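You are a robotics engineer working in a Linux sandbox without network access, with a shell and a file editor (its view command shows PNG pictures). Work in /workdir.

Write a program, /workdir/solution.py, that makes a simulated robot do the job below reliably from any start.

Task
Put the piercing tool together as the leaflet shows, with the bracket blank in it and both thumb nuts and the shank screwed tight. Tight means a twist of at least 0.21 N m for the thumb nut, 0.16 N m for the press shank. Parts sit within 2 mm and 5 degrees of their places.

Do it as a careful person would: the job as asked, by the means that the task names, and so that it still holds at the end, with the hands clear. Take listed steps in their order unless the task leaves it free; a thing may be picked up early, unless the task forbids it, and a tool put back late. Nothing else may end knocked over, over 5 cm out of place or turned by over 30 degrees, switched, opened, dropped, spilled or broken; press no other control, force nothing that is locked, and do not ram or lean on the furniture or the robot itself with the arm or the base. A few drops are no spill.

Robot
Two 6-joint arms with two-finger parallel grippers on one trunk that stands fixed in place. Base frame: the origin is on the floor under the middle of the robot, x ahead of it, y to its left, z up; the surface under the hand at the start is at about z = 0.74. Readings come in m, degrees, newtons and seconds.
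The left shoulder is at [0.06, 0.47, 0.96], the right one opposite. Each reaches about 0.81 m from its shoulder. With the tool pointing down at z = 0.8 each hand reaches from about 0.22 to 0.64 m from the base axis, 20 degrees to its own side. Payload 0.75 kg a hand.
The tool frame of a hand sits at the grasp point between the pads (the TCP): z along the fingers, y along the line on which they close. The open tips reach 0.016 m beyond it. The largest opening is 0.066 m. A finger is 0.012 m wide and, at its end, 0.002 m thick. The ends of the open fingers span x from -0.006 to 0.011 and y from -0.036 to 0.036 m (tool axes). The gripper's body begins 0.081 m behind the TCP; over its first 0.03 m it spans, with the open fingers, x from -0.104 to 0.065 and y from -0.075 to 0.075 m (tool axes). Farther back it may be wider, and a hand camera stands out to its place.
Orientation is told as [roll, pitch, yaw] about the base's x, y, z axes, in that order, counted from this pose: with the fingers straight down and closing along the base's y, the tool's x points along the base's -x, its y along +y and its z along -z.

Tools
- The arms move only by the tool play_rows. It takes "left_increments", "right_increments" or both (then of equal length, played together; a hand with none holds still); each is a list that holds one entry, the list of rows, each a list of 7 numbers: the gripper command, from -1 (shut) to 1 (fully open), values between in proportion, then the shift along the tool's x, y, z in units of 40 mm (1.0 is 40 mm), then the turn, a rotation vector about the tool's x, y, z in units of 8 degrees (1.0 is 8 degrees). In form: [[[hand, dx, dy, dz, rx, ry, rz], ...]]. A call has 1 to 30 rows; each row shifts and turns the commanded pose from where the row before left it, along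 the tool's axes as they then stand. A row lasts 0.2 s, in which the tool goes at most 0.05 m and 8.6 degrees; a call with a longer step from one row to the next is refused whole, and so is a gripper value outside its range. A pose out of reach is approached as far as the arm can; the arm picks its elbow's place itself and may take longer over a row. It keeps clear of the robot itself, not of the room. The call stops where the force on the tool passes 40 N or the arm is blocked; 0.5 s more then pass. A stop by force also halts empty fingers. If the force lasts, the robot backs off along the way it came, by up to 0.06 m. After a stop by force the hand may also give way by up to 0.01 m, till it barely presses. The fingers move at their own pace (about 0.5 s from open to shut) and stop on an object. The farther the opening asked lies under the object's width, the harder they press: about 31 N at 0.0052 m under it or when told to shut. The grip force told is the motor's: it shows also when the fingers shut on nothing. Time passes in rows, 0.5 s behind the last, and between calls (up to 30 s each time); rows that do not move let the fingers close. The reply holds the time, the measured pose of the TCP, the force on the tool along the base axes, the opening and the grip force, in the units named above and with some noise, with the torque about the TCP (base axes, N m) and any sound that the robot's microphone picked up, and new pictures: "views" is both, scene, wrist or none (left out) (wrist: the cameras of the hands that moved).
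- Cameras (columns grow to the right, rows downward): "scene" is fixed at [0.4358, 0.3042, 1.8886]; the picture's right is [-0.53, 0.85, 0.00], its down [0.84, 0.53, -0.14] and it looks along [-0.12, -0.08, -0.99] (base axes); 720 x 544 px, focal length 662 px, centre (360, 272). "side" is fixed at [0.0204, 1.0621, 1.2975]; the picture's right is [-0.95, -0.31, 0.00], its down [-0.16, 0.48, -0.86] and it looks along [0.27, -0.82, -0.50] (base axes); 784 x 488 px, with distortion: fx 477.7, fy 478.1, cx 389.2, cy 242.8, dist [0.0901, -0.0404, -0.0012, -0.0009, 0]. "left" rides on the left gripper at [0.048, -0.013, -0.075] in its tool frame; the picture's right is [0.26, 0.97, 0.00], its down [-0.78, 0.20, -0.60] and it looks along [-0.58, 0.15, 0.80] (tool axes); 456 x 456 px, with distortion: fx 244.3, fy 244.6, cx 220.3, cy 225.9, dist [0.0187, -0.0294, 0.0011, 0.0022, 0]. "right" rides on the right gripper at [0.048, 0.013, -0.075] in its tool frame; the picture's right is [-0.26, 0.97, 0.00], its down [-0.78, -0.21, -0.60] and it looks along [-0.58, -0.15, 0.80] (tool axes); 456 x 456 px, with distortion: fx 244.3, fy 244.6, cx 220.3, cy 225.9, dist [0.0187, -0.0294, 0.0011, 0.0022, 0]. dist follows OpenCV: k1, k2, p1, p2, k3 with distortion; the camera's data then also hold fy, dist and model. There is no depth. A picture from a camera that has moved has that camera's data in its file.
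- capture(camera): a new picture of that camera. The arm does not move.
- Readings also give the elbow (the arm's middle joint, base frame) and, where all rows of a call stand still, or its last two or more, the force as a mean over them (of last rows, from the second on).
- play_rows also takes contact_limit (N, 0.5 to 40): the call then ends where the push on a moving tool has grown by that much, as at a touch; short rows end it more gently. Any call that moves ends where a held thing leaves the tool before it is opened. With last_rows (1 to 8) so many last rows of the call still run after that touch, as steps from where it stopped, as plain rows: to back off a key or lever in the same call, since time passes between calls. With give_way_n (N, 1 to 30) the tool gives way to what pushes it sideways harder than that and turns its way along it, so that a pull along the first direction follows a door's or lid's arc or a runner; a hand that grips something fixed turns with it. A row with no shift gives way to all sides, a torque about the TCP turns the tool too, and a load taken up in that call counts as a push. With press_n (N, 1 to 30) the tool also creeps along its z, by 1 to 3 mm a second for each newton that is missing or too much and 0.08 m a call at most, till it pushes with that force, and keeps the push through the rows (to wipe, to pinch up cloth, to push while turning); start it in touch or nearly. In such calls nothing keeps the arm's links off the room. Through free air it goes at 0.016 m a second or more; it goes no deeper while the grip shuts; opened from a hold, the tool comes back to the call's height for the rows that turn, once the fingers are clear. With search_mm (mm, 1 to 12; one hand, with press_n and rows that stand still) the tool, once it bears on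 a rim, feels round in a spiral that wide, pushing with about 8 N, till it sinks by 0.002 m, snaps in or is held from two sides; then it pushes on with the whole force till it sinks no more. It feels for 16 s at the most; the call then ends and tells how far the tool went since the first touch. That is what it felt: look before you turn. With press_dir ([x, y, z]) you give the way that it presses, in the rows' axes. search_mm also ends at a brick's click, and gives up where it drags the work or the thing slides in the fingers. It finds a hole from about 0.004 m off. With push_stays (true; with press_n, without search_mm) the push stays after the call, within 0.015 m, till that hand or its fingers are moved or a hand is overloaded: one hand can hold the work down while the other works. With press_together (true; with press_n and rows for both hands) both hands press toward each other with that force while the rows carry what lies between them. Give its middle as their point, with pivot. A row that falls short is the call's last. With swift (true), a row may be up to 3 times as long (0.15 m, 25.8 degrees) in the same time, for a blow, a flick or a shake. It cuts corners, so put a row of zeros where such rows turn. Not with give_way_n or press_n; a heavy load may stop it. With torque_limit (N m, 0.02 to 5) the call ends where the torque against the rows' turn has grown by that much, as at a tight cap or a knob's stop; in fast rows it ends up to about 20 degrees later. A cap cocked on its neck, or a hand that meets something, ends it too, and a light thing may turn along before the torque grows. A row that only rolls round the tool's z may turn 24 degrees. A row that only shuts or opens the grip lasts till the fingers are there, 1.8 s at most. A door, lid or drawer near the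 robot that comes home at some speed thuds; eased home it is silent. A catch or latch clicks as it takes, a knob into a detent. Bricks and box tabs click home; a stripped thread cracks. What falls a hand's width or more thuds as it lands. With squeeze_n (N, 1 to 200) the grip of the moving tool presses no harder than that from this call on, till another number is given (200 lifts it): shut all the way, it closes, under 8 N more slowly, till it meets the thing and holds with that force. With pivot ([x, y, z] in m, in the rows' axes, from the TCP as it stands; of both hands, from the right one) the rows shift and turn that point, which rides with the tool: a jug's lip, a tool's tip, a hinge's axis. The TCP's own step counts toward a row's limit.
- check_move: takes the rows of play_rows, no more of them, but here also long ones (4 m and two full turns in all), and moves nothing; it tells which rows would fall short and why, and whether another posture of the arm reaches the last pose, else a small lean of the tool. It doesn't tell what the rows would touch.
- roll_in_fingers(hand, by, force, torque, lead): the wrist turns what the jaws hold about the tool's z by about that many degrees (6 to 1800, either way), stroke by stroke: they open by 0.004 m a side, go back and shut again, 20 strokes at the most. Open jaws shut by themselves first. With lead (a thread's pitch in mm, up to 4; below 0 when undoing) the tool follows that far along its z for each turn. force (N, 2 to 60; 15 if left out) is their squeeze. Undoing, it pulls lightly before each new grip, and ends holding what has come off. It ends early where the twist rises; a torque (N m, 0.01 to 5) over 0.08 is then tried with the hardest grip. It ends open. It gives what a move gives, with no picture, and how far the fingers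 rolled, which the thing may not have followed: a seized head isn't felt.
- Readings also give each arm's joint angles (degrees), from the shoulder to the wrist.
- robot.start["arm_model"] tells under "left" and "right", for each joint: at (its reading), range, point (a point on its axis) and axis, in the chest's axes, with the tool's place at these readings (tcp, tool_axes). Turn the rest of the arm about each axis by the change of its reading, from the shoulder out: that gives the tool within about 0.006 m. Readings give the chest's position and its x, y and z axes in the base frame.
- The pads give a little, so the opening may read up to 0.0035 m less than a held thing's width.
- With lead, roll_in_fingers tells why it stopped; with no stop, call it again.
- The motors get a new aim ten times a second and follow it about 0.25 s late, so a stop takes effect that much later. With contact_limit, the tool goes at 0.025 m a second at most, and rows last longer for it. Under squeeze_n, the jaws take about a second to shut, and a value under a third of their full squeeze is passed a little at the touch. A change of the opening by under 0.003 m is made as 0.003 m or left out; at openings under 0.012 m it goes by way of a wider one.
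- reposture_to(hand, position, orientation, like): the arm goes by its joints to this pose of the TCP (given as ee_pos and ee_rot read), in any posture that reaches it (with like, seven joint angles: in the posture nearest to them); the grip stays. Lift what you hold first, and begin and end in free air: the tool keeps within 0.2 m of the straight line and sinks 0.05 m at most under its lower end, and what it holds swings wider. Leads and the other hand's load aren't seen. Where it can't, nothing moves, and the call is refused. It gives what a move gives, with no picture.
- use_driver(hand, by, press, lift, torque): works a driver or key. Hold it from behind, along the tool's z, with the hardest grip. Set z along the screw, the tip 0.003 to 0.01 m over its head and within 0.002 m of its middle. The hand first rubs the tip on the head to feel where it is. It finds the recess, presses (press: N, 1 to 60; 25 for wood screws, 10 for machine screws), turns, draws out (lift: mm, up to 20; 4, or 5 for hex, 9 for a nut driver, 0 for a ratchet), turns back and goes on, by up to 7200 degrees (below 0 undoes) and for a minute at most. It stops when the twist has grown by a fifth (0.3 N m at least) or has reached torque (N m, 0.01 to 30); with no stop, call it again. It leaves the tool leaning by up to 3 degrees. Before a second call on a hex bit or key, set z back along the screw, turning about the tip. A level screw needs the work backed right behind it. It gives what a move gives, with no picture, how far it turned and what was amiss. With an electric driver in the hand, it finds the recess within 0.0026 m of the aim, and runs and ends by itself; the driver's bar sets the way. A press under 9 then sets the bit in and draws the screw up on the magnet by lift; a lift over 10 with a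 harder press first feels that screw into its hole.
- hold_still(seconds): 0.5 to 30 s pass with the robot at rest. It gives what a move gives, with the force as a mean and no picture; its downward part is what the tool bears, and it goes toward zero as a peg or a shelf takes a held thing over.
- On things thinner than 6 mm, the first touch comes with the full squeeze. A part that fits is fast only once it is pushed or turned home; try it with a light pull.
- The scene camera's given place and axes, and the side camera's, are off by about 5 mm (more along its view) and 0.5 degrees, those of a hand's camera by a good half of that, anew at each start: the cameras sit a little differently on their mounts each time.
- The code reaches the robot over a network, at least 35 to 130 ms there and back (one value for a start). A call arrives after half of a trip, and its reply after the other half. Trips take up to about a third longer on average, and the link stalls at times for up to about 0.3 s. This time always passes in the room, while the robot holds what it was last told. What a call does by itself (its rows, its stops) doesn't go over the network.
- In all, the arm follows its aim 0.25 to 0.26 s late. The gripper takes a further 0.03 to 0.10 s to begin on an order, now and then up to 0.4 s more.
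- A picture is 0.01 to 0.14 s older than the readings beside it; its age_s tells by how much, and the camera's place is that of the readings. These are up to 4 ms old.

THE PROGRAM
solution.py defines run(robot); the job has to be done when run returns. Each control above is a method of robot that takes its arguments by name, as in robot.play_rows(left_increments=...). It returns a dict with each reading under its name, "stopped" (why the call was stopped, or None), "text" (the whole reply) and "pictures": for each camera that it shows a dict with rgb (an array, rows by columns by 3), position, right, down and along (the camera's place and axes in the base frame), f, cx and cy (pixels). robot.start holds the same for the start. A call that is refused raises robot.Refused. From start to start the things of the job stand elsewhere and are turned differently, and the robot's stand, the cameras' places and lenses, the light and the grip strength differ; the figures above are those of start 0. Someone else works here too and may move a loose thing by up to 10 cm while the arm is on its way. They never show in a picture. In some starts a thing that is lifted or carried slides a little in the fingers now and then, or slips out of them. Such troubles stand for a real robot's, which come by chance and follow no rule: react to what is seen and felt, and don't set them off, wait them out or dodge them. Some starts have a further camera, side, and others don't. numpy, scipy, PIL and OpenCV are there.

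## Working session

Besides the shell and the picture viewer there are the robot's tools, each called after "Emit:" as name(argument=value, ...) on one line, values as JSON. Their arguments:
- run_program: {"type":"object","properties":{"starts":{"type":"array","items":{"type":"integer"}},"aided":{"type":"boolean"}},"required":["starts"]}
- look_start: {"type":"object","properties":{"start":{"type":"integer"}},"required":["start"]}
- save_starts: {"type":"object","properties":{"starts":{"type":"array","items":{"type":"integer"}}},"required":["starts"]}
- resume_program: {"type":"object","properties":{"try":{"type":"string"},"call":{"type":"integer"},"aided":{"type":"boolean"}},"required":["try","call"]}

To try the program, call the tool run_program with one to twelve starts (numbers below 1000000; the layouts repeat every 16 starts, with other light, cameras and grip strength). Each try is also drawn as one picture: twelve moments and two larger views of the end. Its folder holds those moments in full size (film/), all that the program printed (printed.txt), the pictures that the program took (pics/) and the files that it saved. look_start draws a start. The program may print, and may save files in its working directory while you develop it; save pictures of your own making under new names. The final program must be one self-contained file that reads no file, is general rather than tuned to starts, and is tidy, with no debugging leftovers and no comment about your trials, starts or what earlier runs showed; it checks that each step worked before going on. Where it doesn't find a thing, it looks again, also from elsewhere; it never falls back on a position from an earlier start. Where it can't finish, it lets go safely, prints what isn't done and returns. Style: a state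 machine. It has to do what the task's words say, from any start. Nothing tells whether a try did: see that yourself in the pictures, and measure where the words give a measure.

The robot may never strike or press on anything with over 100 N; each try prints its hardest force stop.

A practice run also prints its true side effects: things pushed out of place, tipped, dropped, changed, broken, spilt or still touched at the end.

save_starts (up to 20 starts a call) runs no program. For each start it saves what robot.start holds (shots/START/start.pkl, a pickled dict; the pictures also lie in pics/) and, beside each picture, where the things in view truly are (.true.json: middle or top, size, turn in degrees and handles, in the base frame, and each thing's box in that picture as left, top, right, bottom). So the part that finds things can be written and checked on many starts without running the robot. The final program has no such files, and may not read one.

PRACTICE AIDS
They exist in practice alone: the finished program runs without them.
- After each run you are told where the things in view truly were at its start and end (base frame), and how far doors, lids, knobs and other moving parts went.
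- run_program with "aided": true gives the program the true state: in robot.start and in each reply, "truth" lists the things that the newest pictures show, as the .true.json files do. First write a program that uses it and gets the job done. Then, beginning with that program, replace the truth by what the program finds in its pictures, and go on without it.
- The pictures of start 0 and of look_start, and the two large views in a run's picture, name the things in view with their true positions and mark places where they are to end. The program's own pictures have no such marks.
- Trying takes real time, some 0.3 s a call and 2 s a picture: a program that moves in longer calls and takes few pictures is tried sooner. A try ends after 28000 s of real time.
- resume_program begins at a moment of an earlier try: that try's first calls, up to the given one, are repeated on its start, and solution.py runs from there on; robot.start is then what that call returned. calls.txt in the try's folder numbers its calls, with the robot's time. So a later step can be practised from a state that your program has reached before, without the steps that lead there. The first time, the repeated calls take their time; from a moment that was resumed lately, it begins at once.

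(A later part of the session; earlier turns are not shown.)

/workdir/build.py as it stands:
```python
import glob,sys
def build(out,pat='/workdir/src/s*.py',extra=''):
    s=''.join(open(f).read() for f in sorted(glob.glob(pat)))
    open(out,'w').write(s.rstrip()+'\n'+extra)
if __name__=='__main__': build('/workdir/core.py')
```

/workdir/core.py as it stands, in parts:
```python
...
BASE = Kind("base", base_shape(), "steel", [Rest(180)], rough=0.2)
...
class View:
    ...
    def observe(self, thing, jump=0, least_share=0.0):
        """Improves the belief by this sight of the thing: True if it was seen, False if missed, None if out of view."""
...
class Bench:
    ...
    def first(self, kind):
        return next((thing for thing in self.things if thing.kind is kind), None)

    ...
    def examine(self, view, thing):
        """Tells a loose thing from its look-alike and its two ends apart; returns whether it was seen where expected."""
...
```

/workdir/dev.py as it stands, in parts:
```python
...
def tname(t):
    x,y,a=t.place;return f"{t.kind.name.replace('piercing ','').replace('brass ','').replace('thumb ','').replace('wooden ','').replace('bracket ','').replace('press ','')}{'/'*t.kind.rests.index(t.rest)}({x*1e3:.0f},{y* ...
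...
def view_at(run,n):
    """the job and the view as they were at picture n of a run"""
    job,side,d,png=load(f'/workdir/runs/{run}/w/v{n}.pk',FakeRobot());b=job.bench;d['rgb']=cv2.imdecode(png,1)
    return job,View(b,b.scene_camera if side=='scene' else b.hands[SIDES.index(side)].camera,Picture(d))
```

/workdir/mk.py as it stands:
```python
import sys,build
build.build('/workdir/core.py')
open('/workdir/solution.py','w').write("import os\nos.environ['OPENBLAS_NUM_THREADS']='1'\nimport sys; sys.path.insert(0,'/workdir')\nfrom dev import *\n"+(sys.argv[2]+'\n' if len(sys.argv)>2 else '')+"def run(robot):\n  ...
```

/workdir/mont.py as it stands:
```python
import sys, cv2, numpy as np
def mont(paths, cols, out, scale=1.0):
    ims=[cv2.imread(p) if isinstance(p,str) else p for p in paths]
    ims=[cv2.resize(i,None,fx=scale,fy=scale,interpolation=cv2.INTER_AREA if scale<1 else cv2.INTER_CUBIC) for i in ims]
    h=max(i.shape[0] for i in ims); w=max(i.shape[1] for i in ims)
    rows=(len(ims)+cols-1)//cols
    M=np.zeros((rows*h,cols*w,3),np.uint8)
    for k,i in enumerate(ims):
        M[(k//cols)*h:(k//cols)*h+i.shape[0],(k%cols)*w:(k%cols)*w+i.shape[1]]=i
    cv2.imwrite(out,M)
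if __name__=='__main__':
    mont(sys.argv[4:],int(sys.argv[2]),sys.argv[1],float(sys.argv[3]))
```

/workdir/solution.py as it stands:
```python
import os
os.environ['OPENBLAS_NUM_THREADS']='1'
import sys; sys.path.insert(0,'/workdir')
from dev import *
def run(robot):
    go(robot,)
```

```bash
cd /workdir && cat t_find.py && time python t_find.py 0 1 2 3 4 5 6 7 8 9 10 11 12 13 14 15 2>&1 | tail -40
```

```text
import build; build.build('core.py')
from core import *
import pickle,sys,json,glob,time
from mont import mont
class R: pass
def truth(s):
    T={}
    for f in glob.glob(f'shots/{s}/pics/*.true.json'):
        for x in json.load(open(f))['things']: T[(x['name'],tuple(x['centre']))]=x
    return list(T.values())
def draw(V,finds):
    a=(V.matter*V.known*200+~V.known*60).astype(np.uint8);a=np.dstack([a]*3)
    for f in finds:
        c=cv2.findContours(V.silhouette(f.kind.shape,f.pose).astype(np.uint8),cv2.RETR_EXTERNAL,cv2.CHAIN_APPROX_NONE)[0];cv2.drawContours(a,c,-1,(0,0,255),1)
    a=np.ascontiguousarray(a[::-1,::-1])
    for f in finds:
        r,c=np.array(MAP_SIZE)-(np.array(f.place[:2])-MAP_CORNER)/CELL;cv2.putText(a,f.kind.name.split()[-1][:3]+f.kind.name[:1]+str(f.kind.rests.index(f.rest)),(int(c)+6,int(r)-6),0,.4,(0,255,0),1)
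    return a[70:450,100:780]
if __name__=='__main__':
  I=[]
  for s in map(int,sys.argv[1:]):
    d=pickle.load(open(f'shots/{s}/start.pkl','rb'));P=Picture(d['pictures']['scene']);r=R();r.start=d;t0=time.process_time()
    sc=[(TRUNK,np.eye(4),8*MM)]+[(arm_shape(h,Arm(r,h).joints),np.eye(4),8*MM) for h in SIDES]
    V=TableView(P,P.told_pose,sc);F=V.search(KINDS,V.known);T=truth(s);out=[];used=set()
    for f in F:
        c=carry(f.pose,f.kind.shape.middle);k=min(range(len(T)),key=lambda i:length(c[:2]-T[i]['centre'][:2]));e=length(c[:2]-T[k]['centre'][:2])
        if f.kind in(BASE,BLOCK,LEAFLET): out.append(f'{f.kind.name[:6]}({f.place[0]:.3f},{f.place[1]:.3f},{f.place[2]/DEG:.0f})');continue
        if 'plate' in f.kind.name and f.kind is not DIE_PLATE: out.append(f"{T[k]['name'][:3]}:{V.lightness(f.kind.shape,f.pose):.2f}");used.add(k);continue
        if e>.03 or T[k]['name']!=f.kind.name or f.kind.rests.index(f.rest)!=(f.kind in(PUNCH,SHANK)): out.append(f"!{f.kind.name}/{f.kind.rests.index(f.rest)}~{T[k]['name']}:{e*1e3:.0f}:{f.likeness:.2f}")
        used.add(k)
    print(s,'%.1fs'%(time.process_time()-t0),' '.join(out),'| missing',[T[k]['name'][-5:] for k in range(len(T)) if k not in used and T[k]['name']!='leaflet'],'far %.3f'%(MAP_POINTS[V.top][:,0].max()))
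    I.append(draw(V,F))
  mont(I[:12],3,'v/a.png',.95)
0 3.7s leafle(0.611,0.196,-89) base(0.386,0.150,91) top:0.52 !press shank/1~punch plate:58:0.78 !thumb nut/0~brass spacer:5:0.94 !die bush/0~thumb nut:91:0.74 !press shank/1~punch plate:92:0.91 | missing ['blank', 'punch', 'pring', 'punch', 'b nut'] far 0.692
1 3.4s leafle(0.631,0.154,-89) base(0.399,0.165,91) pun:-0.20 !thumb nut/0~top plate:235:0.80 !thumb nut/0~top plate:188:0.75 !thumb nut/1~top plate:210:0.74 !thumb nut/1~piercing punch:157:0.73 !thumb nut/0~top plate:248:0.81 | missing ['pacer', ' bush', 'shank'] far 0.712
2 4.1s leafle(0.771,-0.024,-89) base(0.537,-0.000,89) top:0.50 pun:-0.27 wooden(0.538,-0.225,90) | missing ['pacer'] far 0.850
3 3.3s leafle(0.661,0.148,-90) base(0.432,0.117,89) !press shank/1~top plate:73:0.87 pun:-0.02 | missing ['punch', 'b nut', 'shank'] far 0.746
4 3.3s leafle(0.706,0.309,-90) base(0.475,0.203,89) top:0.42 pun:-0.10 wooden(0.475,-0.019,90) !press shank/1~die plate:54:0.95 !thumb nut/0~brass spacer:11:0.96 | missing ['pacer', 'b nut', 'shank'] far 0.782
5 4.0s leafle(0.709,0.146,-91) base(0.483,0.146,91) top:0.41 pun:0.11 wooden(0.484,-0.080,90) | missing [' bush', 'pring'] far 0.796
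6 3.0s base(0.619,0.131,93) base(0.439,0.100,91) !die plate/0~top plate:51:0.97 !press shank/0~bracket blank:51:0.79 !die bush/0~piercing punch:5:0.74 !press shank/1~bracket blank:123:0.88 | missing ['plate', ' bush', 'pacer', 'pring', 'punch', 'b nut', 'shank'] far 0.754
7 3.3s leafle(0.717,0.145,-91) base(0.483,0.156,89) pun:-0.28 wooden(0.482,-0.069,90) !thumb nut/0~brass spacer:2:0.96 !brass spacer/0~thumb nut:10:0.92 top:0.46 | missing ['plate', 'blank', ' bush'] far 0.798
8 4.2s leafle(0.661,0.121,-91) base(0.433,0.096,91) top:0.28 pun:-0.38 wooden(0.432,-0.128,90) !thumb nut/0~brass spacer:8:0.97 !die bush/1~piercing punch:6:0.89 | missing [] far 0.742
9 3.6s leafle(0.661,0.099,-90) base(0.436,0.099,89) !die plate/0~punch plate:37:0.98 wooden(0.435,-0.125,90) !thumb nut/1~thumb nut:11:0.96 top:0.60 | missing ['pring', 'pacer'] far 0.746
10 3.8s leafle(0.581,0.040,-89) pun:-0.25 bra:-0.35 !die plate/0~top plate:47:0.97 !die plate/0~punch plate:150:0.87 !piercing punch/1~top plate:49:0.96 !die bush/0~thumb nut:120:0.92 | missing ['punch', 'b nut', 'shank'] far 0.690
11 3.5s leafle(0.720,0.153,-90) base(0.490,0.156,89) top:0.48 pun:-0.02 wooden(0.489,-0.069,90) !thumb nut/0~brass spacer:6:0.95 | missing ['pacer', 'shank'] far 0.800
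12 4.1s leafle(0.570,0.131,-81) base(0.373,0.159,89) pun:-0.13 !die bush/0~press shank:19:0.85 | missing ['plate', 'b nut'] far 0.684
13 2.8s leafle(0.451,-0.016,-50) !press shank/0~die plate:10:0.74 !die bush/0~bracket blank:50:0.92 !press shank/1~die plate:44:0.82 !press shank/1~thumb nut:90:0.96 !piercing punch/1~die plate:44:0.81 | missing ['plate', 'plate', 'pacer', 'pring', 'punch', 'pacer', 'punch', 'shank'] far 0.694
14 2.9s top:0.25 base(0.632,-0.226,72) !press shank/1~die spring:50:0.85 !piercing punch/1~thumb nut:82:0.93 !piercing punch/1~die spring:64:0.93 !piercing punch/1~top plate:176:0.98 !die bush/1~die spring:25:0.78 | missing ['plate', ' bush', 'pacer', 'punch', 'pring', 'punch', 'b nut'] far 0.724
15 3.7s leafle(0.611,0.042,-91) base(0.436,0.173,89) top:0.29 !press shank/1~punch plate:97:0.90 !press shank/1~die plate:54:0.95 !press shank/0~die plate:52:0.89 | missing ['punch', 'b nut', 'shank'] far 0.744
real	0m57.300s
user	0m57.293s
sys	0m0.723s
```

```bash
cd /workdir && cat t_all.py && (time python t_all.py 0 2 5 12 2>&1 | tail -30); cat t_x.py | head -40
```

```text
from t_plan import *
for s in map(int,sys.argv[1:]):
    out=[];b0=bench_for(s,0);t0=time.process_time()
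    f=lambda t,l:tname(t)+(':%.0f'%l.cost+'s'*bool(l.stop)+'k'*bool(l.skew)+'o'*(l.grip is not t.kind.grip) if l else ':NONE')
    for i in (0,1,3,4,6,8,9,11,12,14):
        b=bench_for(s,i);st=STEPS[i]
        for t in b.loose():
            if t.kind is st.kind:
                l=Planner(b,t,st).first_leg()
                if l is None or l.cost>17.5 or l.grip is not t.kind.grip: out.append(f(t,l))
        for t in b0.loose():
            if t.kind is st.kind and i:
                l=Planner(b0,t,st,(),STEPS[:i]).early_leg()
                if l: out.append('EARLY '+f(t,l))
    print(s,'%.0fs'%(time.process_time()-t0),' '.join(out),flush=True)
0 7s 
2 41s die plate(396,257,-103):23o punch plate(704,329,135):104o shank/(396,-93,-124):29s
5 8s punch/(577,139,129):18s
12 9s 
from t_plan import *
for s in (14,2):
  for i in (14,):
    b=bench_for(s,i);st=STEPS[i];t=[t for t in b.loose() if t.kind is st.kind][0];g=st.kind.grip
    if s==14: base=b.first(BASE);base.lay(b.room,base.rest,(.436,.005,-90*DEG),1,1)
    p=Planner(b,t,st);o=[];print(tname(t))
    for side in SIDES:
        c=p.seat_costs(side,g,g.tools)
        for k in np.argsort(c.min(1))[:30]:
            if not np.isfinite(c[k].min()): continue
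            j=c[k].argmin();h=b.hands[SIDES.index(side)]
            r=room_to_turn(b,h,lambda a:raised(b.seat_of(st)@spins(st.kind,True)[j]@pose(rot_z(-a)),.0035)@g.tools[k],t)
            o.append((c[k].min(),'%s%.0f:c%.1f %.0f..%.0f'%(side[0],lean(g.tools[k]),c[k].min(),r[0]/DEG,r[1]/DEG)))
    l=p.first_leg()
    print(s,st.name[:5],' | '.join(x[1] for x in sorted(o)[:22]),'=>',l and '%s%.0f c%.1f %s'%(l.hand.side[0],lean(l.grasp),l.cost,'stop'*bool(l.stop)))
real	0m58.050s
user	1m3.847s
sys	0m1.787s
```

```bash
cd /workdir && cat src/s65_plan.py src/s70_moves.py
```

```text
# ------------------------------------------------------------------ planning how a part gets to its seat

LOOK_RISE, HOVER = 45 * MM, 8 * MM
COST_OF_A_STOP, STEEPEST = 4.0, 56 * DEG


def spins(kind, upright):
    """The turns about its own axis that leave a part as it is, and its y axis level."""
    angles = np.arange(0, 360, 15) if kind.round and upright else [0] if kind.period > np.pi else [0, 180]
    return np.array([pose(rot_z(angle * DEG)) for angle in angles])


def skewed(tools, point, angle):
    """The tool poses, turned about the vertical through that point of theirs."""
    turned = pose(rot_z(angle)) @ tools
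    turned[..., :3, 3] += (tools - turned)[..., :3, :] @ [*point, 1]
    return turned


def posture_costs(side, tools, rise, payload=0.0):
    """What it costs the arm to be at the tool poses and to rise from there."""
    q = joints_for(side, tools)
    cost = strain(q) + strain(joints_for(side, raised(tools, rise)))
    cost += 3 * np.clip(shoulder_load(q, payload) - LIFTING_LIMIT + 0.7, 0, None) ** 2
    slant = np.arccos(np.clip(-tools[..., 2, 2], -1, 1))
    cost += (slant / (32 * DEG)) ** 2 + (np.maximum(slant - STEEPEST, 0) / (1.5 * DEG)) ** 2
    return np.where(slant > STEEPEST + 8 * DEG, np.inf, cost)


def holding_costs(side, tools, rise, payload, obstacles, opening, least=0.5 * MM):
    cost = posture_costs(side, tools, rise, payload)
    possible = np.isfinite(cost)
    if possible.any():
        cost[possible] += obstacles.crowding(side, opening, tools[possible], least)
    return cost


def aiming_costs(side, tools):
    """An arm that is stretched out is unsteady, and a camera that looks flat misjudges how far away things are."""
    bend = joints_for(side, tools)[..., 2] - ELBOW_STRAIGHT
    steepness = np.maximum(-tools[..., 2, :3] @ [-0.5, 0, 0.87], 0.3)
    return 0.25 / np.sin(np.clip(bend, 5 * DEG, 90 * DEG)) ** 2 + 0.5 * (1 / steepness ** 2 - 1)


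def free_to_turn(side, tools, q, obstacles, opening, least_bend=32 * DEG, most_load=LIFTING_LIMIT):
    """Whether the open hand may pass through each of a round of tool poses, with the joints q, as it turns a screw."""
    points = hand_points(side, opening)[0]
    free = np.minimum(q - LOWEST_JOINTS, HIGHEST_JOINTS - q).min(-1) > 3 * DEG
    free &= (np.abs(q - np.roll(q, 1, -2)).max(-1) < np.pi) & (q[..., 2] > least_bend) & (shoulder_load(q, 0) < most_load)
    if free.any():
        free[free] = obstacles.gaps(carry_all(tools[free], points[points[:, 2] < 0]), 12 * MM).min(1) > 6 * MM
    return free


class Leg:
    """One carry: the hand takes the part, turned by spin, at a grasp of the grip; to its seat, or to a stop (rest, place) on the table."""

    def __init__(self, thing, hand, spin, skew, grip, grasp, stop, cost):
        self.thing, self.hand, self.spin, self.skew, self.grip, self.grasp = thing, hand, spin, skew, grip, grasp
        self.stop, self.cost = stop, cost
        self.origin = thing.rest, thing.place

    @property
    def tool(self):
        """The tool's pose on the part where that lies."""
        return skewed(self.thing.pose @ self.spin @ self.grasp, self.grip.pad, self.skew)

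    @property
    def pivoted(self):
        """Whether the part has turned so far in the fingers that it needs a new grip."""
        return length(between(self.thing.local @ self.grasp, np.eye(4))[3:]) > 12 * DEG

    @property
    def hold(self):
        """The tool's pose on the part when that rests on the table, which lays a pivoted part flat again."""
        return self.grasp if self.pivoted else inverse(self.thing.local)


class Planner:
    """Finds the cheapest way of a loose part to a step's seat, if need be with stops on the table for a new grip.

    The earlier steps are those that are still to be done before this one. A hold is a hand with one grasp.
    """

    def __init__(self, bench, thing, step, failures=(), earlier=()):
        self.bench, self.thing, self.step, self.kind, self.failures = bench, thing, step, thing.kind, failures
        self.obstacles = bench.obstacles(thing)
        self.later_obstacles = bench.obstacles(thing, earlier) if earlier else self.obstacles

    def table_costs(self, side, tools, grip, obstacles=None):
        return holding_costs(side, tools, LOOK_RISE, self.kind.weight, obstacles or self.obstacles, grip.to_take)

    def _spins(self, rest):
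        return spins(self.kind, rest.period == 0)

    def _for_each_hold(self, costs_of, grips=None):
        return np.concatenate([costs_of(side, grip) for side in SIDES for grip in grips or self.kind.grips])

    def seat_costs(self, side, grip, grasps, least_gap=1 * MM):
        """For each grasp and each turn of the part on its seat."""
        step = self.step
        tools = raised(self.bench.seat_of(step) @ spins(self.kind, True) @ grasps[:, None], step.drop)
        rise = step.entry + HOVER - step.drop
        cost = holding_costs(side, tools, rise, self.kind.weight, self.later_obstacles, grip.to_let_go, least_gap)
        entering, possible = raised(tools, step.entry - step.drop), np.isfinite(cost)
        cost += aiming_costs(side, entering)
        if self.kind is BUSH and possible.any():  # a post stands between the shut fingers
            cost[possible] += self.later_obstacles.crowding(side, grip.width, entering[possible], least_gap)
        along_base = tools[..., :3, 0] @ self.bench.first(BASE).pose[:3, 0]
        if self.kind is BUSH:  # the camera belongs over the die's block, which only the fingers' steeper flank clears
            cost[along_base * step.seat[0, 3] > 0] = np.inf
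            cost += (tilt_of(tools) / (12 * DEG)) ** 2
        elif self.kind.round:  # looking along the base, the camera cannot tell how far along it the hand is
            cost += 1.5 * along_base ** 2
        if step.torque:
            q = joints_for(side, tools)
            free = free_to_turn(side, raised(tools, 3.5 * MM - step.drop), q, self.later_obstacles, grip.to_take)
            ahead, behind = (np.cumprod([np.roll(free, way * k, 1) for k in range(1, 9)], 0).sum(0) for way in (1, -1))
            cost += 12 / (1 + ahead) + 60 / (2 + ahead + behind) - 4.6  # short strokes are slow; a short first one may miss the thread
            cost += 4 * (tilt_of(tools) > 1 * DEG) + (q[..., 5] + np.pi) / (2 * np.pi)
        return cost + (tilt_of(tools) / (32 * DEG)) ** 2

    def _ways_to_take(self):
        """The part's spins as it lies, each also with the hand askew, which the shutting fingers then set right."""
        skews = (0, 14 * DEG, -14 * DEG) if self.thing.rest.period and self.kind.weight < 2 else (0,)
        return [(spin, skew) for skew in skews for spin in self._spins(self.thing.rest)]

    def _taking_costs(self, obstacles, grips=None):
        """For each hold and each way to take the part."""
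        def costs_of(side, grip):
            tools = np.stack([skewed(self.thing.pose @ spin @ grip.tools, grip.pad, skew) for spin, skew in ways], 1)
            costs = self.table_costs(side, tools, grip, obstacles) + 3 * (grip is not self.kind.grip)
            costs += [4 * bool(skew) for _, skew in ways]
            for failed in self.failures:
                alike = np.einsum("...ij,ij->...", tools[..., :3, :3], failed[:3, :3]) > 1 + 2 * np.cos(20 * DEG)
                costs += 1.5 * (alike & (np.linalg.norm(tools[..., :3, 3] - failed[:3, 3], axis=-1) < 40 * MM))
            return costs

        ways = self._ways_to_take()
        return self._for_each_hold(costs_of, grips)

    def _stops(self):
        """The rests and places where the part has room on bare table, and what each costs."""
        clear = cv2.erode((self.bench.top & ~self.bench.unseen).astype(np.uint8), disc(24 * MM)) > 0
        strange = cv2.morphologyEx(self.bench.strange.astype(np.uint8), cv2.MORPH_OPEN, disc(4 * MM))
        clear &= cv2.dilate(strange, disc(14 * MM)) == 0
        spots = [(x, y) for x in np.arange(0.215, 0.56, 0.022) for y in np.arange(-0.2, 0.46, 0.022)]
        stops, costs = [], []
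        for rest in [rest for rest in self.kind.rests if np.isfinite(rest.toll)]:
            places = [(x, y, yaw) for x, y in spots for yaw in np.arange(0, rest.period + 1e-9, rest.period / 12 or 1)[:12]]
            points = carry_all(np.array([rest.at(*place) for place in places]), part_points(self.kind.shape)[::2])
            cells = np.round((points[..., :2] - MAP_CORNER) / CELL).astype(int)
            on_table = np.nonzero(clear[cells[..., 0], cells[..., 1]].all(1))[0]
            gaps = self.obstacles.gaps(points[on_table]).min(1) if len(on_table) else []
            for k, gap in zip(on_table, gaps):
                if gap > 6 * MM:
                    stops.append((rest, places[k]))
                    failed = sum(length(tool[:2, 3] - places[k][:2]) < 50 * MM for tool in self.failures)
                    by_trunk = max(0.0, 0.29 - places[k][0]) / 0.04
                    costs.append(COST_OF_A_STOP + rest.toll + 1.5 * (1 - gap / FAR_ENOUGH) ** 2 + by_trunk + failed)
        return stops, np.array(costs)

    def _holds_at(self, stops, costs_of):
        """What each hold costs at each of the stops, which have one rest."""
        poses = np.array([rest.at(*place) for rest, place in stops])[:, None] @ self._spins(stops[0][0])
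        return self._for_each_hold(lambda side, grip: costs_of(side, poses @ grip.tools[:, None, None], grip).min(2)).T

    def _by_way_of_stops(self, taking, seating, at_once):
        """The costs of finishing from each hold, and the first stop on the best way; None where that goes at once to the seat."""
        stops, stop_costs = self._stops()
        if not stops:
            return at_once, None
        groups = [[stop for stop in stops if stop[0] is rest] for rest in self.kind.rests]
        holds = np.vstack([self._holds_at(group, lambda side, tools, _: posture_costs(side, tools, LOOK_RISE, self.kind.weight))
                           for group in groups if group])
        checked = set()
        while True:
            finishing, choices = seating, []
            for straight in (seating, at_once):
                leaving = holds + finishing
                through = holds + (leaving.min(1) + stop_costs)[:, None]
                choices.append((np.where(through.min(0) < straight, through.argmin(0), -1), leaving))
                finishing = np.minimum(straight, through.min(0))
            hold, way = (taking + finishing).argmin(), []
            for first_stops, leaving in reversed(choices):
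                if first_stops[hold] < 0:
                    break
                way.append(first_stops[hold])
                hold = leaving[way[-1]].argmin()
            if checked.issuperset(way) or np.isinf((taking + finishing).min()):
                return finishing, stops[way[0]] if way else None
            for k in set(way) - checked:
                holds[k] = self._holds_at([stops[k]], functools.partial(self.table_costs, obstacles=self.later_obstacles))[0]
                checked.add(k)

    def way_out(self, leg):
        """A stop that is cheap to reach for the part in the hand; if there is none, the place where it was taken."""
        stops, costs = self._stops()
        for k, (rest, place) in enumerate(stops):
            costs[k] += posture_costs(leg.hand.side, rest.at(*place) @ self._spins(rest) @ leg.hold, LOOK_RISE, self.kind.weight).min()
        for k in np.argsort(costs)[:200]:
            if np.isfinite(self.stop_pose(leg, stops[k])[0]):
                return stops[k]
        return leg.origin

    def stop_pose(self, leg, stop):
        """What it costs to set down the held part at a stop, and the part's pose there."""
        rest, place = stop
        poses = rest.at(*place) @ self._spins(rest)
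        costs = self.table_costs(leg.hand.side, raised(poses @ leg.hold, 3 * MM), leg.grip)
        return costs.min(), poses[costs.argmin()]

    def _cheapest_leg(self, by_way, finishing, stop, grips):
        costs = by_way.min(1) + finishing
        best = costs.argmin()
        if np.isinf(costs[best]):
            return None
        hand, grip, grasp = [(hand, grip, grasp) for hand in self.bench.hands for grip in grips for grasp in grip.tools][best]
        return Leg(self.thing, hand, *self._ways_to_take()[by_way[best].argmin()], grip, grasp, stop, costs[best])

    def _first_leg(self, by_way, early):
        seating = self._for_each_hold(lambda side, grip: self.seat_costs(side, grip, grip.tools).min(1) if grip.fits
                                      else np.full(len(grip.tools), np.inf))
        taking, finishing, stop = by_way.min(1), seating + (np.inf if early else 0), None
        if (taking + finishing).min() > taking.min() + seating.min() + COST_OF_A_STOP:
            finishing, stop = self._by_way_of_stops(taking, seating, finishing)
        return self._cheapest_leg(by_way, finishing, stop, self.kind.grips)

    def first_leg(self):
        """The first carry of the cheapest way, else a hold by which to slide the part to a better place; None if there is neither."""
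        leg = self._first_leg(self._taking_costs(self.obstacles), False)
        if leg is None:
            grips = [self.kind.ends or Press(self.kind.shape, self.thing.rest)]
            return self._cheapest_leg(self._taking_costs(self.obstacles, grips), 100.0, None, grips)
        return leg

    def early_leg(self):
        """A carry to a stop now, if the earlier steps would bar the way to the part where it lies; else None."""
        later = self._taking_costs(self.later_obstacles)
        if later.min() < 2.5:
            return None
        now = self._taking_costs(self.obstacles)
        if later.min() <= now.min() + 1.5:
            return None
        early, late = self._first_leg(now, True), self._first_leg(later, False)
        return early if early and (late is None or early.cost < late.cost - 1) else None


# ------------------------------------------------------------------ moving a hand

class Trouble(Exception):
    """Something did not go as it should."""


class Route:
    """Finds a way for a hand and what it holds through free air: straight up, across and straight down."""
    ROOMY = 22 * MM

    def __init__(self, bench, hand):
        self.hand, self.obstacles = hand, bench.obstacles()
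        self.points = hand_points(hand.side, hand.opening)[0]
        if hand.held:
            self.points = np.vstack([self.points, carry(hand.held.local, part_points(hand.held.kind.shape))])

    def gaps(self, tools):
        """How far the hand stays from the known things, and from the height of things that may have been moved."""
        points = carry_all(tools, self.points)
        gaps = np.minimum(self.obstacles.gaps(points), points[..., 2] - TABLE - 20 * MM).min(1)
        return np.minimum(gaps, room_by_trunk(self.hand.side, tools) + 8 * MM)

    def _column(self, T, extra):
        """The joints from T straight up till there is room, and extra beyond that, as far as the arm reaches."""
        tools = np.array([raised(T, height) for height in np.arange(0, 0.3, 0.01)])
        joints = joints_for(self.hand.side, tools)
        within_reach = np.append(np.isfinite(strain(joints[1:])), False).argmin()
        roomy = np.append(self.gaps(tools) >= self.ROOMY, True).argmax()
        return joints[:min(within_reach, roomy + int(extra / 0.01)) + 1]

    def rise(self):
        """Takes the hand straight up till there is room; returns whether it got there."""
        hand, column = self.hand, self._column(self.hand.pose, 0)
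        if len(column) > 1:
            hand.follow([q - hand.joint_errors(q) for q in column[1:]], 10 * MM)
        return miss(hand, tool_at(hand.side, column[-1]))[2] < 14 * MM

    def _across(self, first, last, pull):
        """From first to last by way of postures that are drawn in towards the shoulder by that share."""
        drawn_in = [q + pull * np.array([0, -5 * DEG - q[1], 100 * DEG - q[2], -q[3], 80 * DEG - q[4], 0]) for q in (first, last)]
        corners = [first, *drawn_in, last]
        return np.vstack([first] + [np.linspace(a, b, int(np.abs(b - a).max() / (2 * DEG)) + 2)[1:] for a, b in zip(corners, corners[1:])])

    def to(self, T):
        """The readings along the best way to the tool pose T."""
        hand, best = self.hand, (np.inf, None)
        utmost = np.clip(joints_for(hand.side, T), LOWEST_JOINTS - 2 * DEG, HIGHEST_JOINTS + 2 * DEG)
        if length(between(tool_at(hand.side, utmost), T)[:3]) > 3 * MM:
            raise Trouble("the " + hand.side + " hand cannot reach there")
        for extra in (0, 0.04, 0.1):
            up, down = self._column(hand.pose, extra), self._column(T, extra)[::-1]
            up[0] = hand.true_joints
            for pull in (0, 0.2, 0.5, 1):
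                across = self._across(up[-1], down[0], pull)
                tools = np.array([tool_at(hand.side, q) for q in across])
                gaps, way = self.gaps(tools), np.linalg.norm(np.diff(tools[:, :3, 3], axis=0), axis=1)
                cost = 0.01 * (len(up) + len(down)) + (way + 0.002) @ (1 + 60 * np.clip(1 - gaps[1:] / self.ROOMY, 0, 1) ** 2)
                if cost < best[0] and gaps.min() >= min(11 * MM, gaps[0], gaps[-1]) - 3 * MM:
                    best = cost, np.vstack([up, across, down])
        if best[1] is None:
            raise Trouble("no free way for the " + hand.side + " hand")
        return np.array([q - hand.joint_errors(q) for q in best[1][1:-1]] + [hand.reading_at(T)])


def travel(bench, hand, T):
    stopped = hand.follow(Route(bench, hand).to(T))
    if stopped:
        raise Trouble(stopped)


def glide(hand, T, pace=15 * MM):
    stopped = hand.follow(hand.line_to(T, hand.business_end), pace)
    if stopped:
        raise Trouble(stopped)


def miss(hand, T):
    """How far the hand's business end is from where it would be with the tool at T."""
    return carry(T, hand.business_end) - carry(hand.pose, hand.business_end)


def settle(hand, T, tolerance, slack=1.5 * MM, tries=5):
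    """Goes to T again until the hand is within the tolerance sideways and within the slack of its height."""
    for _ in range(tries):
        off = miss(hand, T)
        if length(off[:2]) < tolerance and abs(off[2]) < slack and length(between(hand.pose, T)[3:]) < 1.5 * DEG:
            return True
        glide(hand, T)
    return False


def lower(hand, T, stride, push):
    """Goes down to T in strides, unless something holds the hand up with about that push; returns the way left."""
    bias, lag = hand.bias, push * hand.softness()
    due = left = -miss(hand, T)[2]
    while left > 0.9 * MM and left - due < lag:
        due = max(due - stride, min(due - 1.5 * MM, 0), left - lag - stride / 2)
        glide(hand, raised(T, due), stride / 2.5)
        hand.bias, left = bias, -miss(hand, T)[2]
    return left


def comes_up(hand, pull):
    """Whether the hand rises with what it holds under about that pull."""
    bias, start = hand.bias, hand.pose
    for height in np.arange(2 * MM, pull * hand.softness() + 3.6 * MM, 1.5 * MM):
        glide(hand, raised(start, height))
        hand.bias = bias
        if hand.pose[2, 3] - start[2, 3] > 2.5 * MM:
            return True
    hand.relax()
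    return False


def drag_nearer(bench, hand, limit):
    """Draws the held part along the table, by the freest way, to where its load on the shoulder is within the limit."""
    route, inward, rivals = Route(bench, hand), (SHOULDER[hand.side] - hand.pose[:3, 3]) * [1, 1, 0], []
    for turn in np.arange(-60, 61, 15) * DEG:
        way = rot_z(turn) @ inward / length(inward)
        tools = np.array([shifted(hand.pose, distance * way) for distance in np.arange(0, 0.15, 0.005)])
        count = np.append(shoulder_load(joints_for(hand.side, tools[:-1]), hand.payload) < limit, True).argmax() + 1
        gap = route.obstacles.gaps(carry_all(tools[count // 3:count], route.points)).min()
        rivals.append((min(gap, 12 * MM) - count * 0.2 * MM, tools[count - 1]))
    hand.payload = 0.5 * hand.held.kind.weight
    glide(hand, max(rivals, key=lambda rival: rival[0])[1], 6 * MM)
    hand.hold(hand.held)


def way_into_the_open(bench, hand, thing):
    """The shift along the table that gives the thing most room, and that it and the hand on it are free to make."""
    obstacles, rivals = bench.obstacles(but=thing), []
    part, fingers = carry(thing.pose, part_points(thing.kind.shape)), carry(hand.pose, hand_points(hand.side, hand.opening)[0])
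    for turn in np.arange(0, 360, 20) * DEG:
        way = rot_z(turn) @ [35 * MM, 0, 0]
        tool, shifts = shifted(hand.pose, way)[None], np.linspace(0.2, 1, 5)[:, None, None] * way
        gaps = obstacles.gaps(part + shifts)
        tightest = np.minimum(np.minimum(gaps.min(1), obstacles.gaps(fingers + shifts).min(1)), 3 * MM)
        on_table = bench.top[tuple(np.round((thing.middle + 1.7 * way)[:2] / CELL - MAP_CORNER / CELL).astype(int))]
        room = gaps[-1].mean() + gaps[-1].min() + 2 * tightest.sum() + min(room_by_trunk(hand.side, tool)[0], FAR_ENOUGH)
        rivals.append((room + on_table - 2 * MM * posture_costs(hand.side, tool, LOOK_RISE)[0], way))
    return max(rivals, key=lambda rival: rival[0])[1]


def room_to_turn(bench, hand, tool_at_angle, thing):
    """The angles between which the open hand may turn to and fro round the thing without touching anything."""
    tools = np.array([tool_at_angle(angle) for angle in np.arange(-34, 35) * 10 * DEG])
    q = joints_for(hand.side, tools)
    q = q - hand.joint_errors(q[34])
    free = free_to_turn(hand.side, tools, q, bench.obstacles(but=thing), thing.kind.grip.to_take,
                        min(32 * DEG, q[34, 2] - 3 * DEG), max(LIFTING_LIMIT, shoulder_load(q[34], 0) + 0.1))
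    return -10 * DEG * np.append(free[33::-1], False).argmin(), 10 * DEG * np.append(free[35:], False).argmin()


def likeliest_hole(misses):
    """Where to aim next, as a shift from the believed seat, when the part has met the rim at those shifts."""
    grid = np.arange(-3, 3.01, 0.25) * MM
    shifts = np.stack(np.meshgrid(grid, grid, [0]), -1).reshape(-1, 3)
    chance = (1 + (shifts ** 2).sum(1) / (1.2 * MM) ** 2) ** -2
    for missed in misses:
        chance *= 1 - 0.7 * np.exp(-((shifts - missed)[:, :2] ** 2).sum(1) / (0.8 * MM) ** 2)
    return shifts[chance.argmax()]


def park(bench, hand, outward=90 * DEG):
    """Folds the arm and swings it so far out to its own side."""
    R = rot_z(outward if hand.side == "left" else -outward)
    T = pose(R @ TOOL_DOWN, SHOULDER[hand.side] + R @ [0.25, 0, 0.08])
    if length(miss(hand, T)) > 40 * MM:
        travel(bench, hand, T)
    if not hand.aim_known:
        hand.reset_aim()


def viewpoint(bench, hand, point, distance, shunned, slant):
    """A tool pose, unlike the shunned ones, from which the camera sees the point past the fingers at about that slant."""
    mount = hand.camera.local
    sight = mount[:3, :3] @ [0, -0.37, 0.93]
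    tools, costs = [], []
    for yaw in np.arange(0, 360, 15) * DEG:
        for pitch in np.array([-45, -30, -15, 0, 15, 30]) * DEG:
            R = rot_z(yaw) @ rot_y(pitch) @ TOOL_DOWN
            for stretch in (1, 1.25, 1.5):
                tools.append(pose(R, point - R @ (mount[:3, 3] + stretch * distance * sight)))
                costs.append(3 * (stretch - 1) + 2 * (1 + 3 * slant) * (np.arccos(-(R @ sight)[2]) - slant) ** 2)
    tools = np.array(tools)
    costs = costs + posture_costs(hand.side, tools, 10 * MM)
    for other in shunned:
        costs += 4 * np.exp(2 * (np.einsum("nij,ij->n", tools[:, :3, :3], other[:3, :3]) - 3))
    possible = np.nonzero(np.isfinite(costs))[0]
    if len(possible):
        possible = possible[Route(bench, hand).gaps(tools[possible]) > 20 * MM]
    return tools[possible[costs[possible].argmin()]] if len(possible) else None
```

```bash
cd /workdir && cat > t_x.py <<'E'
from dev import *
import dev
for run,n in (('027_start20',859),('032_start44',503),('032_start46',506),('032_start24',515)):
    try:
        job,v=view_at(run,n)
    except Exception as e:
        print(run,n,'ERR',repr(e));continue
    b=job.bench;t=job.leg.thing
    v.observe(b.first(BASE))
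    print(run,n,'before',tname(t),t.examined)
    t.examined=False
    r=b.examine(v,t)
    print('   after',r,tname(t))
E
python t_x.py 2>&1 | grep -v '^   see.* base'; grep -n "STATE\|plan\|survey" runs/032_start22/log.txt | sed -n '/803/,+14p' | cut -c1-220 | head -20
```

```text
027_start20 859 before nut(304,22) False
   see0 thumb nut True 0.60 n392 d1.7 [-0.2  0.7 -0.9  0.2 -0.3 -0. ]
   after True nut//(303,22)
032_start44 503 before punch/(314,-185,-104) False
   see0 press shank True 0.86 n413 d2.5 [-8.8  0.6 -0.4  0.6 -0.1  0.6]
   after True shank/(306,-185,-103)
032_start46 506 before punch/(334,-10,66) False
   see0 piercing punch True 0.34 n234 d0.9 JUMP [ 2.3 -1.1 -0.1 -0.  -0.  -2.6]
   after True punch/(337,-11,64)
032_start24 515 before punch/(292,80,-144) False
   see0 piercing punch True 0.45 n233 d1.1 [ 2.6 -2.5 -0.2  0.1 -0.1 -1.9]
   after True punch/(293,79,-146)
1079:[803 1236s] STATE choose thumb nut on the left cpu 62
1081:[807 1245s]    survey807 0.2s + nut(303,-63) - 
1082:[807 1245s]    plan nut(303,-63) left lean -0 cost 1.1 stop None
1083:[807 1245s] STATE pick thumb nut on the left cpu 62
1103:[825 1270s] STATE lift thumb nut on the left cpu 63
1106:[827 1272s] STATE bring thumb nut on the left cpu 63
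1108:[828 1277s] STATE line_up thumb nut on the left cpu 63
1129:[841 1288s] STATE insert thumb nut on the left cpu 64
1135:[846 1293s] STATE start_thread thumb nut on the left cpu 64
1143:[853 1301s] STATE line_up thumb nut on the left cpu 64
1150:[856 1307s] STATE insert thumb nut on the left cpu 64
1156:[861 1313s] STATE start_thread thumb nut on the left cpu 65
1167:[871 1325s] STATE turn thumb nut on the left cpu 65
1173:[876 1329s] STATE regrip thumb nut on the left cpu 65
1183:[882 1337s] STATE turn thumb nut on the left cpu 65
```

```bash
cd /workdir && ls runs/032_start44/w | grep -E "c4[4-7][0-9]_" ; python mk.py "resume='/workdir/runs/032_start44/w/c462_choose.pk', until=lambda j,n: len(j.steps)<=4 and n=='choose'"
```

```text
c441_insert.pk
c446_push_home.pk
c453_release.pk
c456_check.pk
c459_choose.pk
c462_search.pk
c479_choose.pk
```

Emit:
resume_program(try="032_start44", call=462)

```text
start 44: the program crashed; ended at 769 s after 0 calls; force stops 0; side effects: none; picture: runs/033_start44/film.png
truly, at the start (base frame, m): die plate middle [0.249, 0.217, 0.759], turned -47.0 degrees; bracket blank middle [0.247, 0.405, 0.75], turned 86.0 degrees; punch plate middle [0.546, 0.506, 0.745], turned 91.0 degrees; top plate middle [0.566, -0.219, 0.753], turned 40.0 degrees; die bush middle [0.311, 0.389, 0.747], turned -44.0 degrees; brass spacer middle [0.444, 0.56, 0.75], turned 101.0 degrees; die spring middle [0.459, 0.427, 0.759], turned 16.0 degrees; piercing punch middle [0.276, -0.125, 0.745], turned -115.0 degrees; die bush middle [0.214, 0.601, 0.747], turned 149.0 degrees; brass spacer middle [0.394, 0.406, 0.75], turned -11.0 degrees; die spring middle [0.362, 0.333, 0.759], turned 165.0 degrees; piercing punch middle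 [0.416, -0.055, 0.745], turned 159.0 degrees; thumb nut middle [0.425, -0.237, 0.747], turned 107.0 degrees; thumb nut middle [0.317, -0.052, 0.747], turned 27.0 degrees; press shank middle [0.306, -0.183, 0.753], turned 77.0 degrees; leaflet middle [0.586, 0.119, 0.883], turned -80.0 degrees
truly, at the end (base frame, m): die plate middle [0.386, 0.154, 0.777], turned 90.0 degrees; bracket blank middle [0.386, 0.154, 0.782], turned -90.0 degrees; punch plate middle [0.385, 0.154, 0.821], turned -90.0 degrees; top plate middle [0.566, -0.219, 0.753], turned 40.0 degrees; die bush middle [0.385, 0.114, 0.765], turned -115.0 degrees; die spring middle [0.386, 0.239, 0.797], turned 67.0 degrees; piercing punch middle [0.385, 0.113, 0.812], turned 112.0 degrees; die bush middle [0.386, 0.196, 0.765], turned 67.0 degrees; brass spacer middle [0.385, 0.238, 0.768], turned -175.0 degrees; die spring middle [0.385, 0.071, 0.797], turned 24.0 degrees; piercing punch middle [0.416, -0.055, 0.745], turned 159.0 degrees; thumb nut middle [0.425, -0.237, 0.747], turned 107.0 degrees; thumb nut middle [0.317, -0.052, 0.747], turned 27.0 degrees; press shank middle [0.306, -0.183, 0.753], turned 77.0 degrees
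Traceback (most recent call last):
  File "solution.py", line 6, in run
    go(robot,resume='/workdir/runs/032_start44/w/c462_choose.pk', until=lambda j,n: len(j.steps)<=4 and n=='choose')
    ~~^^^^^^^^^^^^^^^^^^^^^^^^^^^^^^^^^^^^^^^^^^^^^^^^^^^^^^^^^^^^^^^^^^^^^^^^^^^^^^^^^^^^^^^^^^^^^^^^^^^^^^^^^^^^^^
  File "/workdir/dev.py", line 137, in go
    job,name,G.calls=load(resume,R);name=first or name
                     ~~~~^^^^^^^^^^
  File "/workdir/dev.py", line 48, in load
    return Un(io.BytesIO(zlib.decompress(open(f,'rb').read()))).load()
                                         ~~~~^^^^^^^^
FileNotFoundError: [Errno 2] No such file or directory: '/workdir/runs/032_start44/w/c462_choose.pk'
```

```bash
cd /workdir && python mk.py "resume='/workdir/runs/032_start44/w/c462_search.pk', first='choose', until=lambda j,n: len(j.steps)<=4 and n=='choose'"
```

```text
(no output)
```

Emit:
resume_program(try="032_start44", call=462)

```text
start 44: the program ran to its end; ended at 939 s after 103 calls; force stops 0; side effects: none; picture: runs/034_start44/film.png
truly, at the start (base frame, m): die plate middle [0.249, 0.217, 0.759], turned -47.0 degrees; bracket blank middle [0.247, 0.405, 0.75], turned 86.0 degrees; punch plate middle [0.546, 0.506, 0.745], turned 91.0 degrees; top plate middle [0.566, -0.219, 0.753], turned 40.0 degrees; die bush middle [0.311, 0.389, 0.747], turned -44.0 degrees; brass spacer middle [0.444, 0.56, 0.75], turned 101.0 degrees; die spring middle [0.459, 0.427, 0.759], turned 16.0 degrees; piercing punch middle [0.276, -0.125, 0.745], turned -115.0 degrees; die bush middle [0.214, 0.601, 0.747], turned 149.0 degrees; brass spacer middle [0.394, 0.406, 0.75], turned -11.0 degrees; die spring middle [0.362, 0.333, 0.759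], turned 165.0 degrees; piercing punch middle [0.416, -0.055, 0.745], turned 159.0 degrees; thumb nut middle [0.425, -0.237, 0.747], turned 107.0 degrees; thumb nut middle [0.317, -0.052, 0.747], turned 27.0 degrees; press shank middle [0.306, -0.183, 0.753], turned 77.0 degrees; leaflet middle [0.586, 0.119, 0.883], turned -80.0 degrees
truly, at the end (base frame, m): die plate middle [0.386, 0.154, 0.777], turned 90.0 degrees; bracket blank middle [0.386, 0.154, 0.782], turned -90.0 degrees; punch plate middle [0.385, 0.154, 0.821], turned -90.0 degrees; top plate middle [0.566, -0.219, 0.753], turned 40.0 degrees; die bush middle [0.385, 0.114, 0.765], turned -115.0 degrees; brass spacer middle [0.384, 0.071, 0.768], turned -78.0 degrees; die spring middle [0.385, 0.239, 0.797], turned 67.0 degrees; piercing punch middle [0.385, 0.113, 0.812], turned 112.0 degrees; die bush middle [0.386, 0.196, 0.765], turned 67.0 degrees; brass spacer middle [0.385, 0.238, 0.768], turned -175.0 degrees; piercing punch middle [0.385, 0.195, 0.812], turned 144.0 degrees; thumb nut middle [0.425, -0.237, 0.747], turned 107.0 degrees; thumb nut middle [0.317, -0.052, 0.747], turned 27.0 degrees; press shank middle [0.306, -0.183, 0.753], turned 77.0 degrees; leaflet middle [0.586, 0.119, 0.883], turned -80.0 degrees
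end choose top plate calls 565 t 939 cpu 13
```

```bash
cd /workdir && cut -c1-200 runs/034_start44/log.txt | grep -v "move\|see" | head -60; grep -A8 "STATE check" runs/034_start44/log.txt | cut -c1-160
```

```text
[462 0s] STATE choose piercing punch on the left cpu 0
[463 0s]    survey463 0.3s +  - 
[463 0s]    plan punch/(415,-63,71) None
[463 0s]    plan punch/(415,-63,71) right OTHER lean -105 cost 103.8 stop None
[463 0s]    plan punch/(167,265,-92) None
[463 0s]    plan punch/(167,265,-92) None
[463 0s]    plan punch/(167,328,-89) None
[463 0s]    plan punch/(167,328,-89) None
[463 0s] STATE pick piercing punch on the left cpu 1
[464 770s]    grip r 66.0 -> 65.4 0.1 
[468 780s]    grip r 8.1 -> 9.0 0.0 
[470 782s] STATE slide piercing punch on the left cpu 2
[481 797s]    grip r 66.0 -> 65.7 0.1 
[482 798s]    survey482 0.2s + punch/(420,-47,80) - 
[482 798s] STATE choose piercing punch on the left cpu 2
[485 806s]    survey485 0.2s +  - 
[485 806s]    plan punch/(167,265,-92) None
[485 806s]    plan punch/(167,265,-92) None
[485 806s]    plan punch/(167,328,-89) None
[485 806s]    plan punch/(167,328,-89) None
[485 806s]    plan punch/(420,-47,80) right OTHER lean -84 cost 22.4 stop (1, array([ 259., -134.,   60.]))
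[485 806s] STATE pick piercing punch on the left cpu 4
[486 809s]    grip r 66.0 -> 65.7 0.0 
[489 818s] STATE choose piercing punch on the left cpu 5
[492 827s]    survey492 0.2s +  - 
[492 827s]    plan punch/(167,265,-92) None
[492 827s]    plan punch/(167,265,-92) None
[492 827s]    plan punch/(167,328,-89) None
[492 827s]    plan punch/(167,328,-89) None
[492 827s]    plan punch/(420,-48,79) right OTHER SKEW lean -84 cost 23.6 stop (1, array([ 259., -134.,   60.]))
[492 827s] STATE pick piercing punch on the left cpu 7
[493 829s]    grip r 66.0 -> 65.7 0.1 
[497 839s]    grip r 60.0 -> 59.7 0.1 
[501 842s] STATE take piercing punch on the left cpu 7
[508 850s]    grip r 0.0 -> 46.8 25.2 
[508 850s] STATE lift piercing punch on the left cpu 8
[511 852s] STATE set_down piercing punch on the left cpu 8
[517 860s]    grip r 53.0 -> 53.1 1.2 
[519 863s] STATE choose piercing punch on the left cpu 8
[521 869s]    survey521 0.2s +  - 
[521 869s]    plan punch/(167,265,-92) None
[521 869s]    plan punch/(167,265,-92) None
[521 869s]    plan punch/(167,328,-89) None
[521 869s]    plan punch/(167,328,-89) None
[521 869s]    plan punch/(261,-132,60) left lean -44 cost 11.7 stop None
[521 869s] STATE pick piercing punch on the left cpu 9
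[522 871s]    grip l 66.0 -> 65.7 0.0 
[525 881s] STATE choose piercing punch on the left cpu 10
[528 891s]    survey528 0.2s +  - 
[528 891s]    plan punch/(167,265,-92) None
[528 891s]    plan punch/(167,265,-92) None
[528 891s]    plan punch/(167,328,-89) None
[528 891s]    plan punch/(167,328,-89) None
[528 891s]    plan punch/(267,-138,47) right lean -56 cost 14.6 stop None
[528 891s] STATE pick piercing punch on the left cpu 11
[529 893s]    grip r 66.0 -> 65.7 0.0 
[532 902s]    grip r 23.0 -> 23.4 0.0 
[534 904s] STATE take piercing punch on the left cpu 12
[540 909s]    grip r 0.0 -> 12.3 24.3 
[540 909s] STATE lift piercing punch on the left cpu 12
[563 936s] STATE check piercing punch on the left cpu 13
[564 938s]    move r 60.5 off [ 1.2 -0.3  0.2 -0.  -0.5 -0.8] F [-0.4  0.4 -2.9] b [ 0.   0.8 -1.   0.2  0.2 -0.2] 
[565 939s]    see565 base True 0.79 n667 d1.5 [ 0.5 -0.  -0.1 -0.2  0.  -0.1]
[565 939s]    see565 punch plate True 0.89 n838 d0.5 [-0.  -0.  -0.1  0.   0.  -0.1]
[565 939s]    see565 die plate False 0.49 n823 d2.5 [ 0.  -0.1  0.6 -0.   0.2  0.2]
[565 939s]    see565 piercing punch True 0.69 n70 d1.0 [-0.5  0.2 -1.2 -0.3  1.4  0. ]
[565 939s] DONE piercing punch on the left tries 6 misses 0 strokes 0 [-0.1 -0.3 -0. ] tilt 0.1
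[565 939s] STATE choose top plate cpu 13
```

```bash
cd /workdir && ls runs/032_start22/w | grep -E "c80[0-9]_" ; python mk.py "resume='/workdir/runs/032_start22/w/c803_choose.pk', until=lambda j,n: len(j.steps)<=1 and n=='choose'"
```

```text
c803_choose.pk
c807_pick.pk
```

Emit:
resume_program(try="032_start22", call=803)

```text
start 22: the program ran to its end; ended at 1574 s after 261 calls; force stops 0; side effects: none; picture: runs/035_start22/film.png
truly, at the start (base frame, m): die plate middle [0.286, 0.175, 0.759], turned -45.0 degrees; bracket blank middle [0.483, 0.333, 0.75], turned 89.0 degrees; punch plate middle [0.455, 0.558, 0.745], turned -10.0 degrees; top plate middle [0.48, -0.355, 0.753], turned -175.0 degrees; die bush middle [0.511, -0.025, 0.747], turned 35.0 degrees; brass spacer middle [0.365, -0.055, 0.75], turned -121.0 degrees; die spring middle [0.417, 0.372, 0.759], turned 73.0 degrees; piercing punch middle [0.46, -0.248, 0.745], turned 165.0 degrees; die bush middle [0.245, 0.326, 0.747], turned 29.0 degrees; brass spacer middle [0.392, 0.325, 0.75], turned 115.0 degrees; die spring middle [0.325, 0.422, 0.759], turned 108.0 degrees; piercing punch middle [0.342, 0.07, 0.745], turned -7.0 degrees; thumb nut middle [0.345, -0.134, 0.747], turned -30.0 degrees; thumb nut middle [0.298, -0.047, 0.747], turned 126.0 degrees; press shank middle [0.602, -0.179, 0.753], turned -157.0 degrees
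truly, at the end (base frame, m): die plate middle [0.436, 0.104, 0.777], turned 90.0 degrees; bracket blank middle [0.436, 0.104, 0.782], turned -90.0 degrees; punch plate middle [0.436, 0.105, 0.821], turned 90.0 degrees; top plate middle [0.436, 0.104, 0.839], turned -90.0 degrees; die bush middle [0.436, 0.145, 0.765], turned 34.0 degrees; brass spacer middle [0.436, 0.189, 0.768], turned -22.0 degrees; die spring middle [0.435, 0.02, 0.797], turned -2.0 degrees; die bush middle [0.435, 0.063, 0.765], turned -77.0 degrees; brass spacer middle [0.435, 0.021, 0.768], turned 23.0 degrees; die spring middle [0.435, 0.188, 0.797], turned -68.0 degrees; piercing punch middle [0.435, 0.146, 0.812], turned 115.0 degrees; thumb nut middle [0.435, 0.189, 0.848], turned -153.0 degrees; thumb nut middle [0.435, 0.021, 0.848], turned 137.0 degrees; press shank middle [0.602, -0.179, 0.753], turned -157.0 degrees; leaflet middle [0.64, 0.077, 0.883], turned -92.0 degrees
end choose press shank calls 1064 t 1574 cpu 17
```

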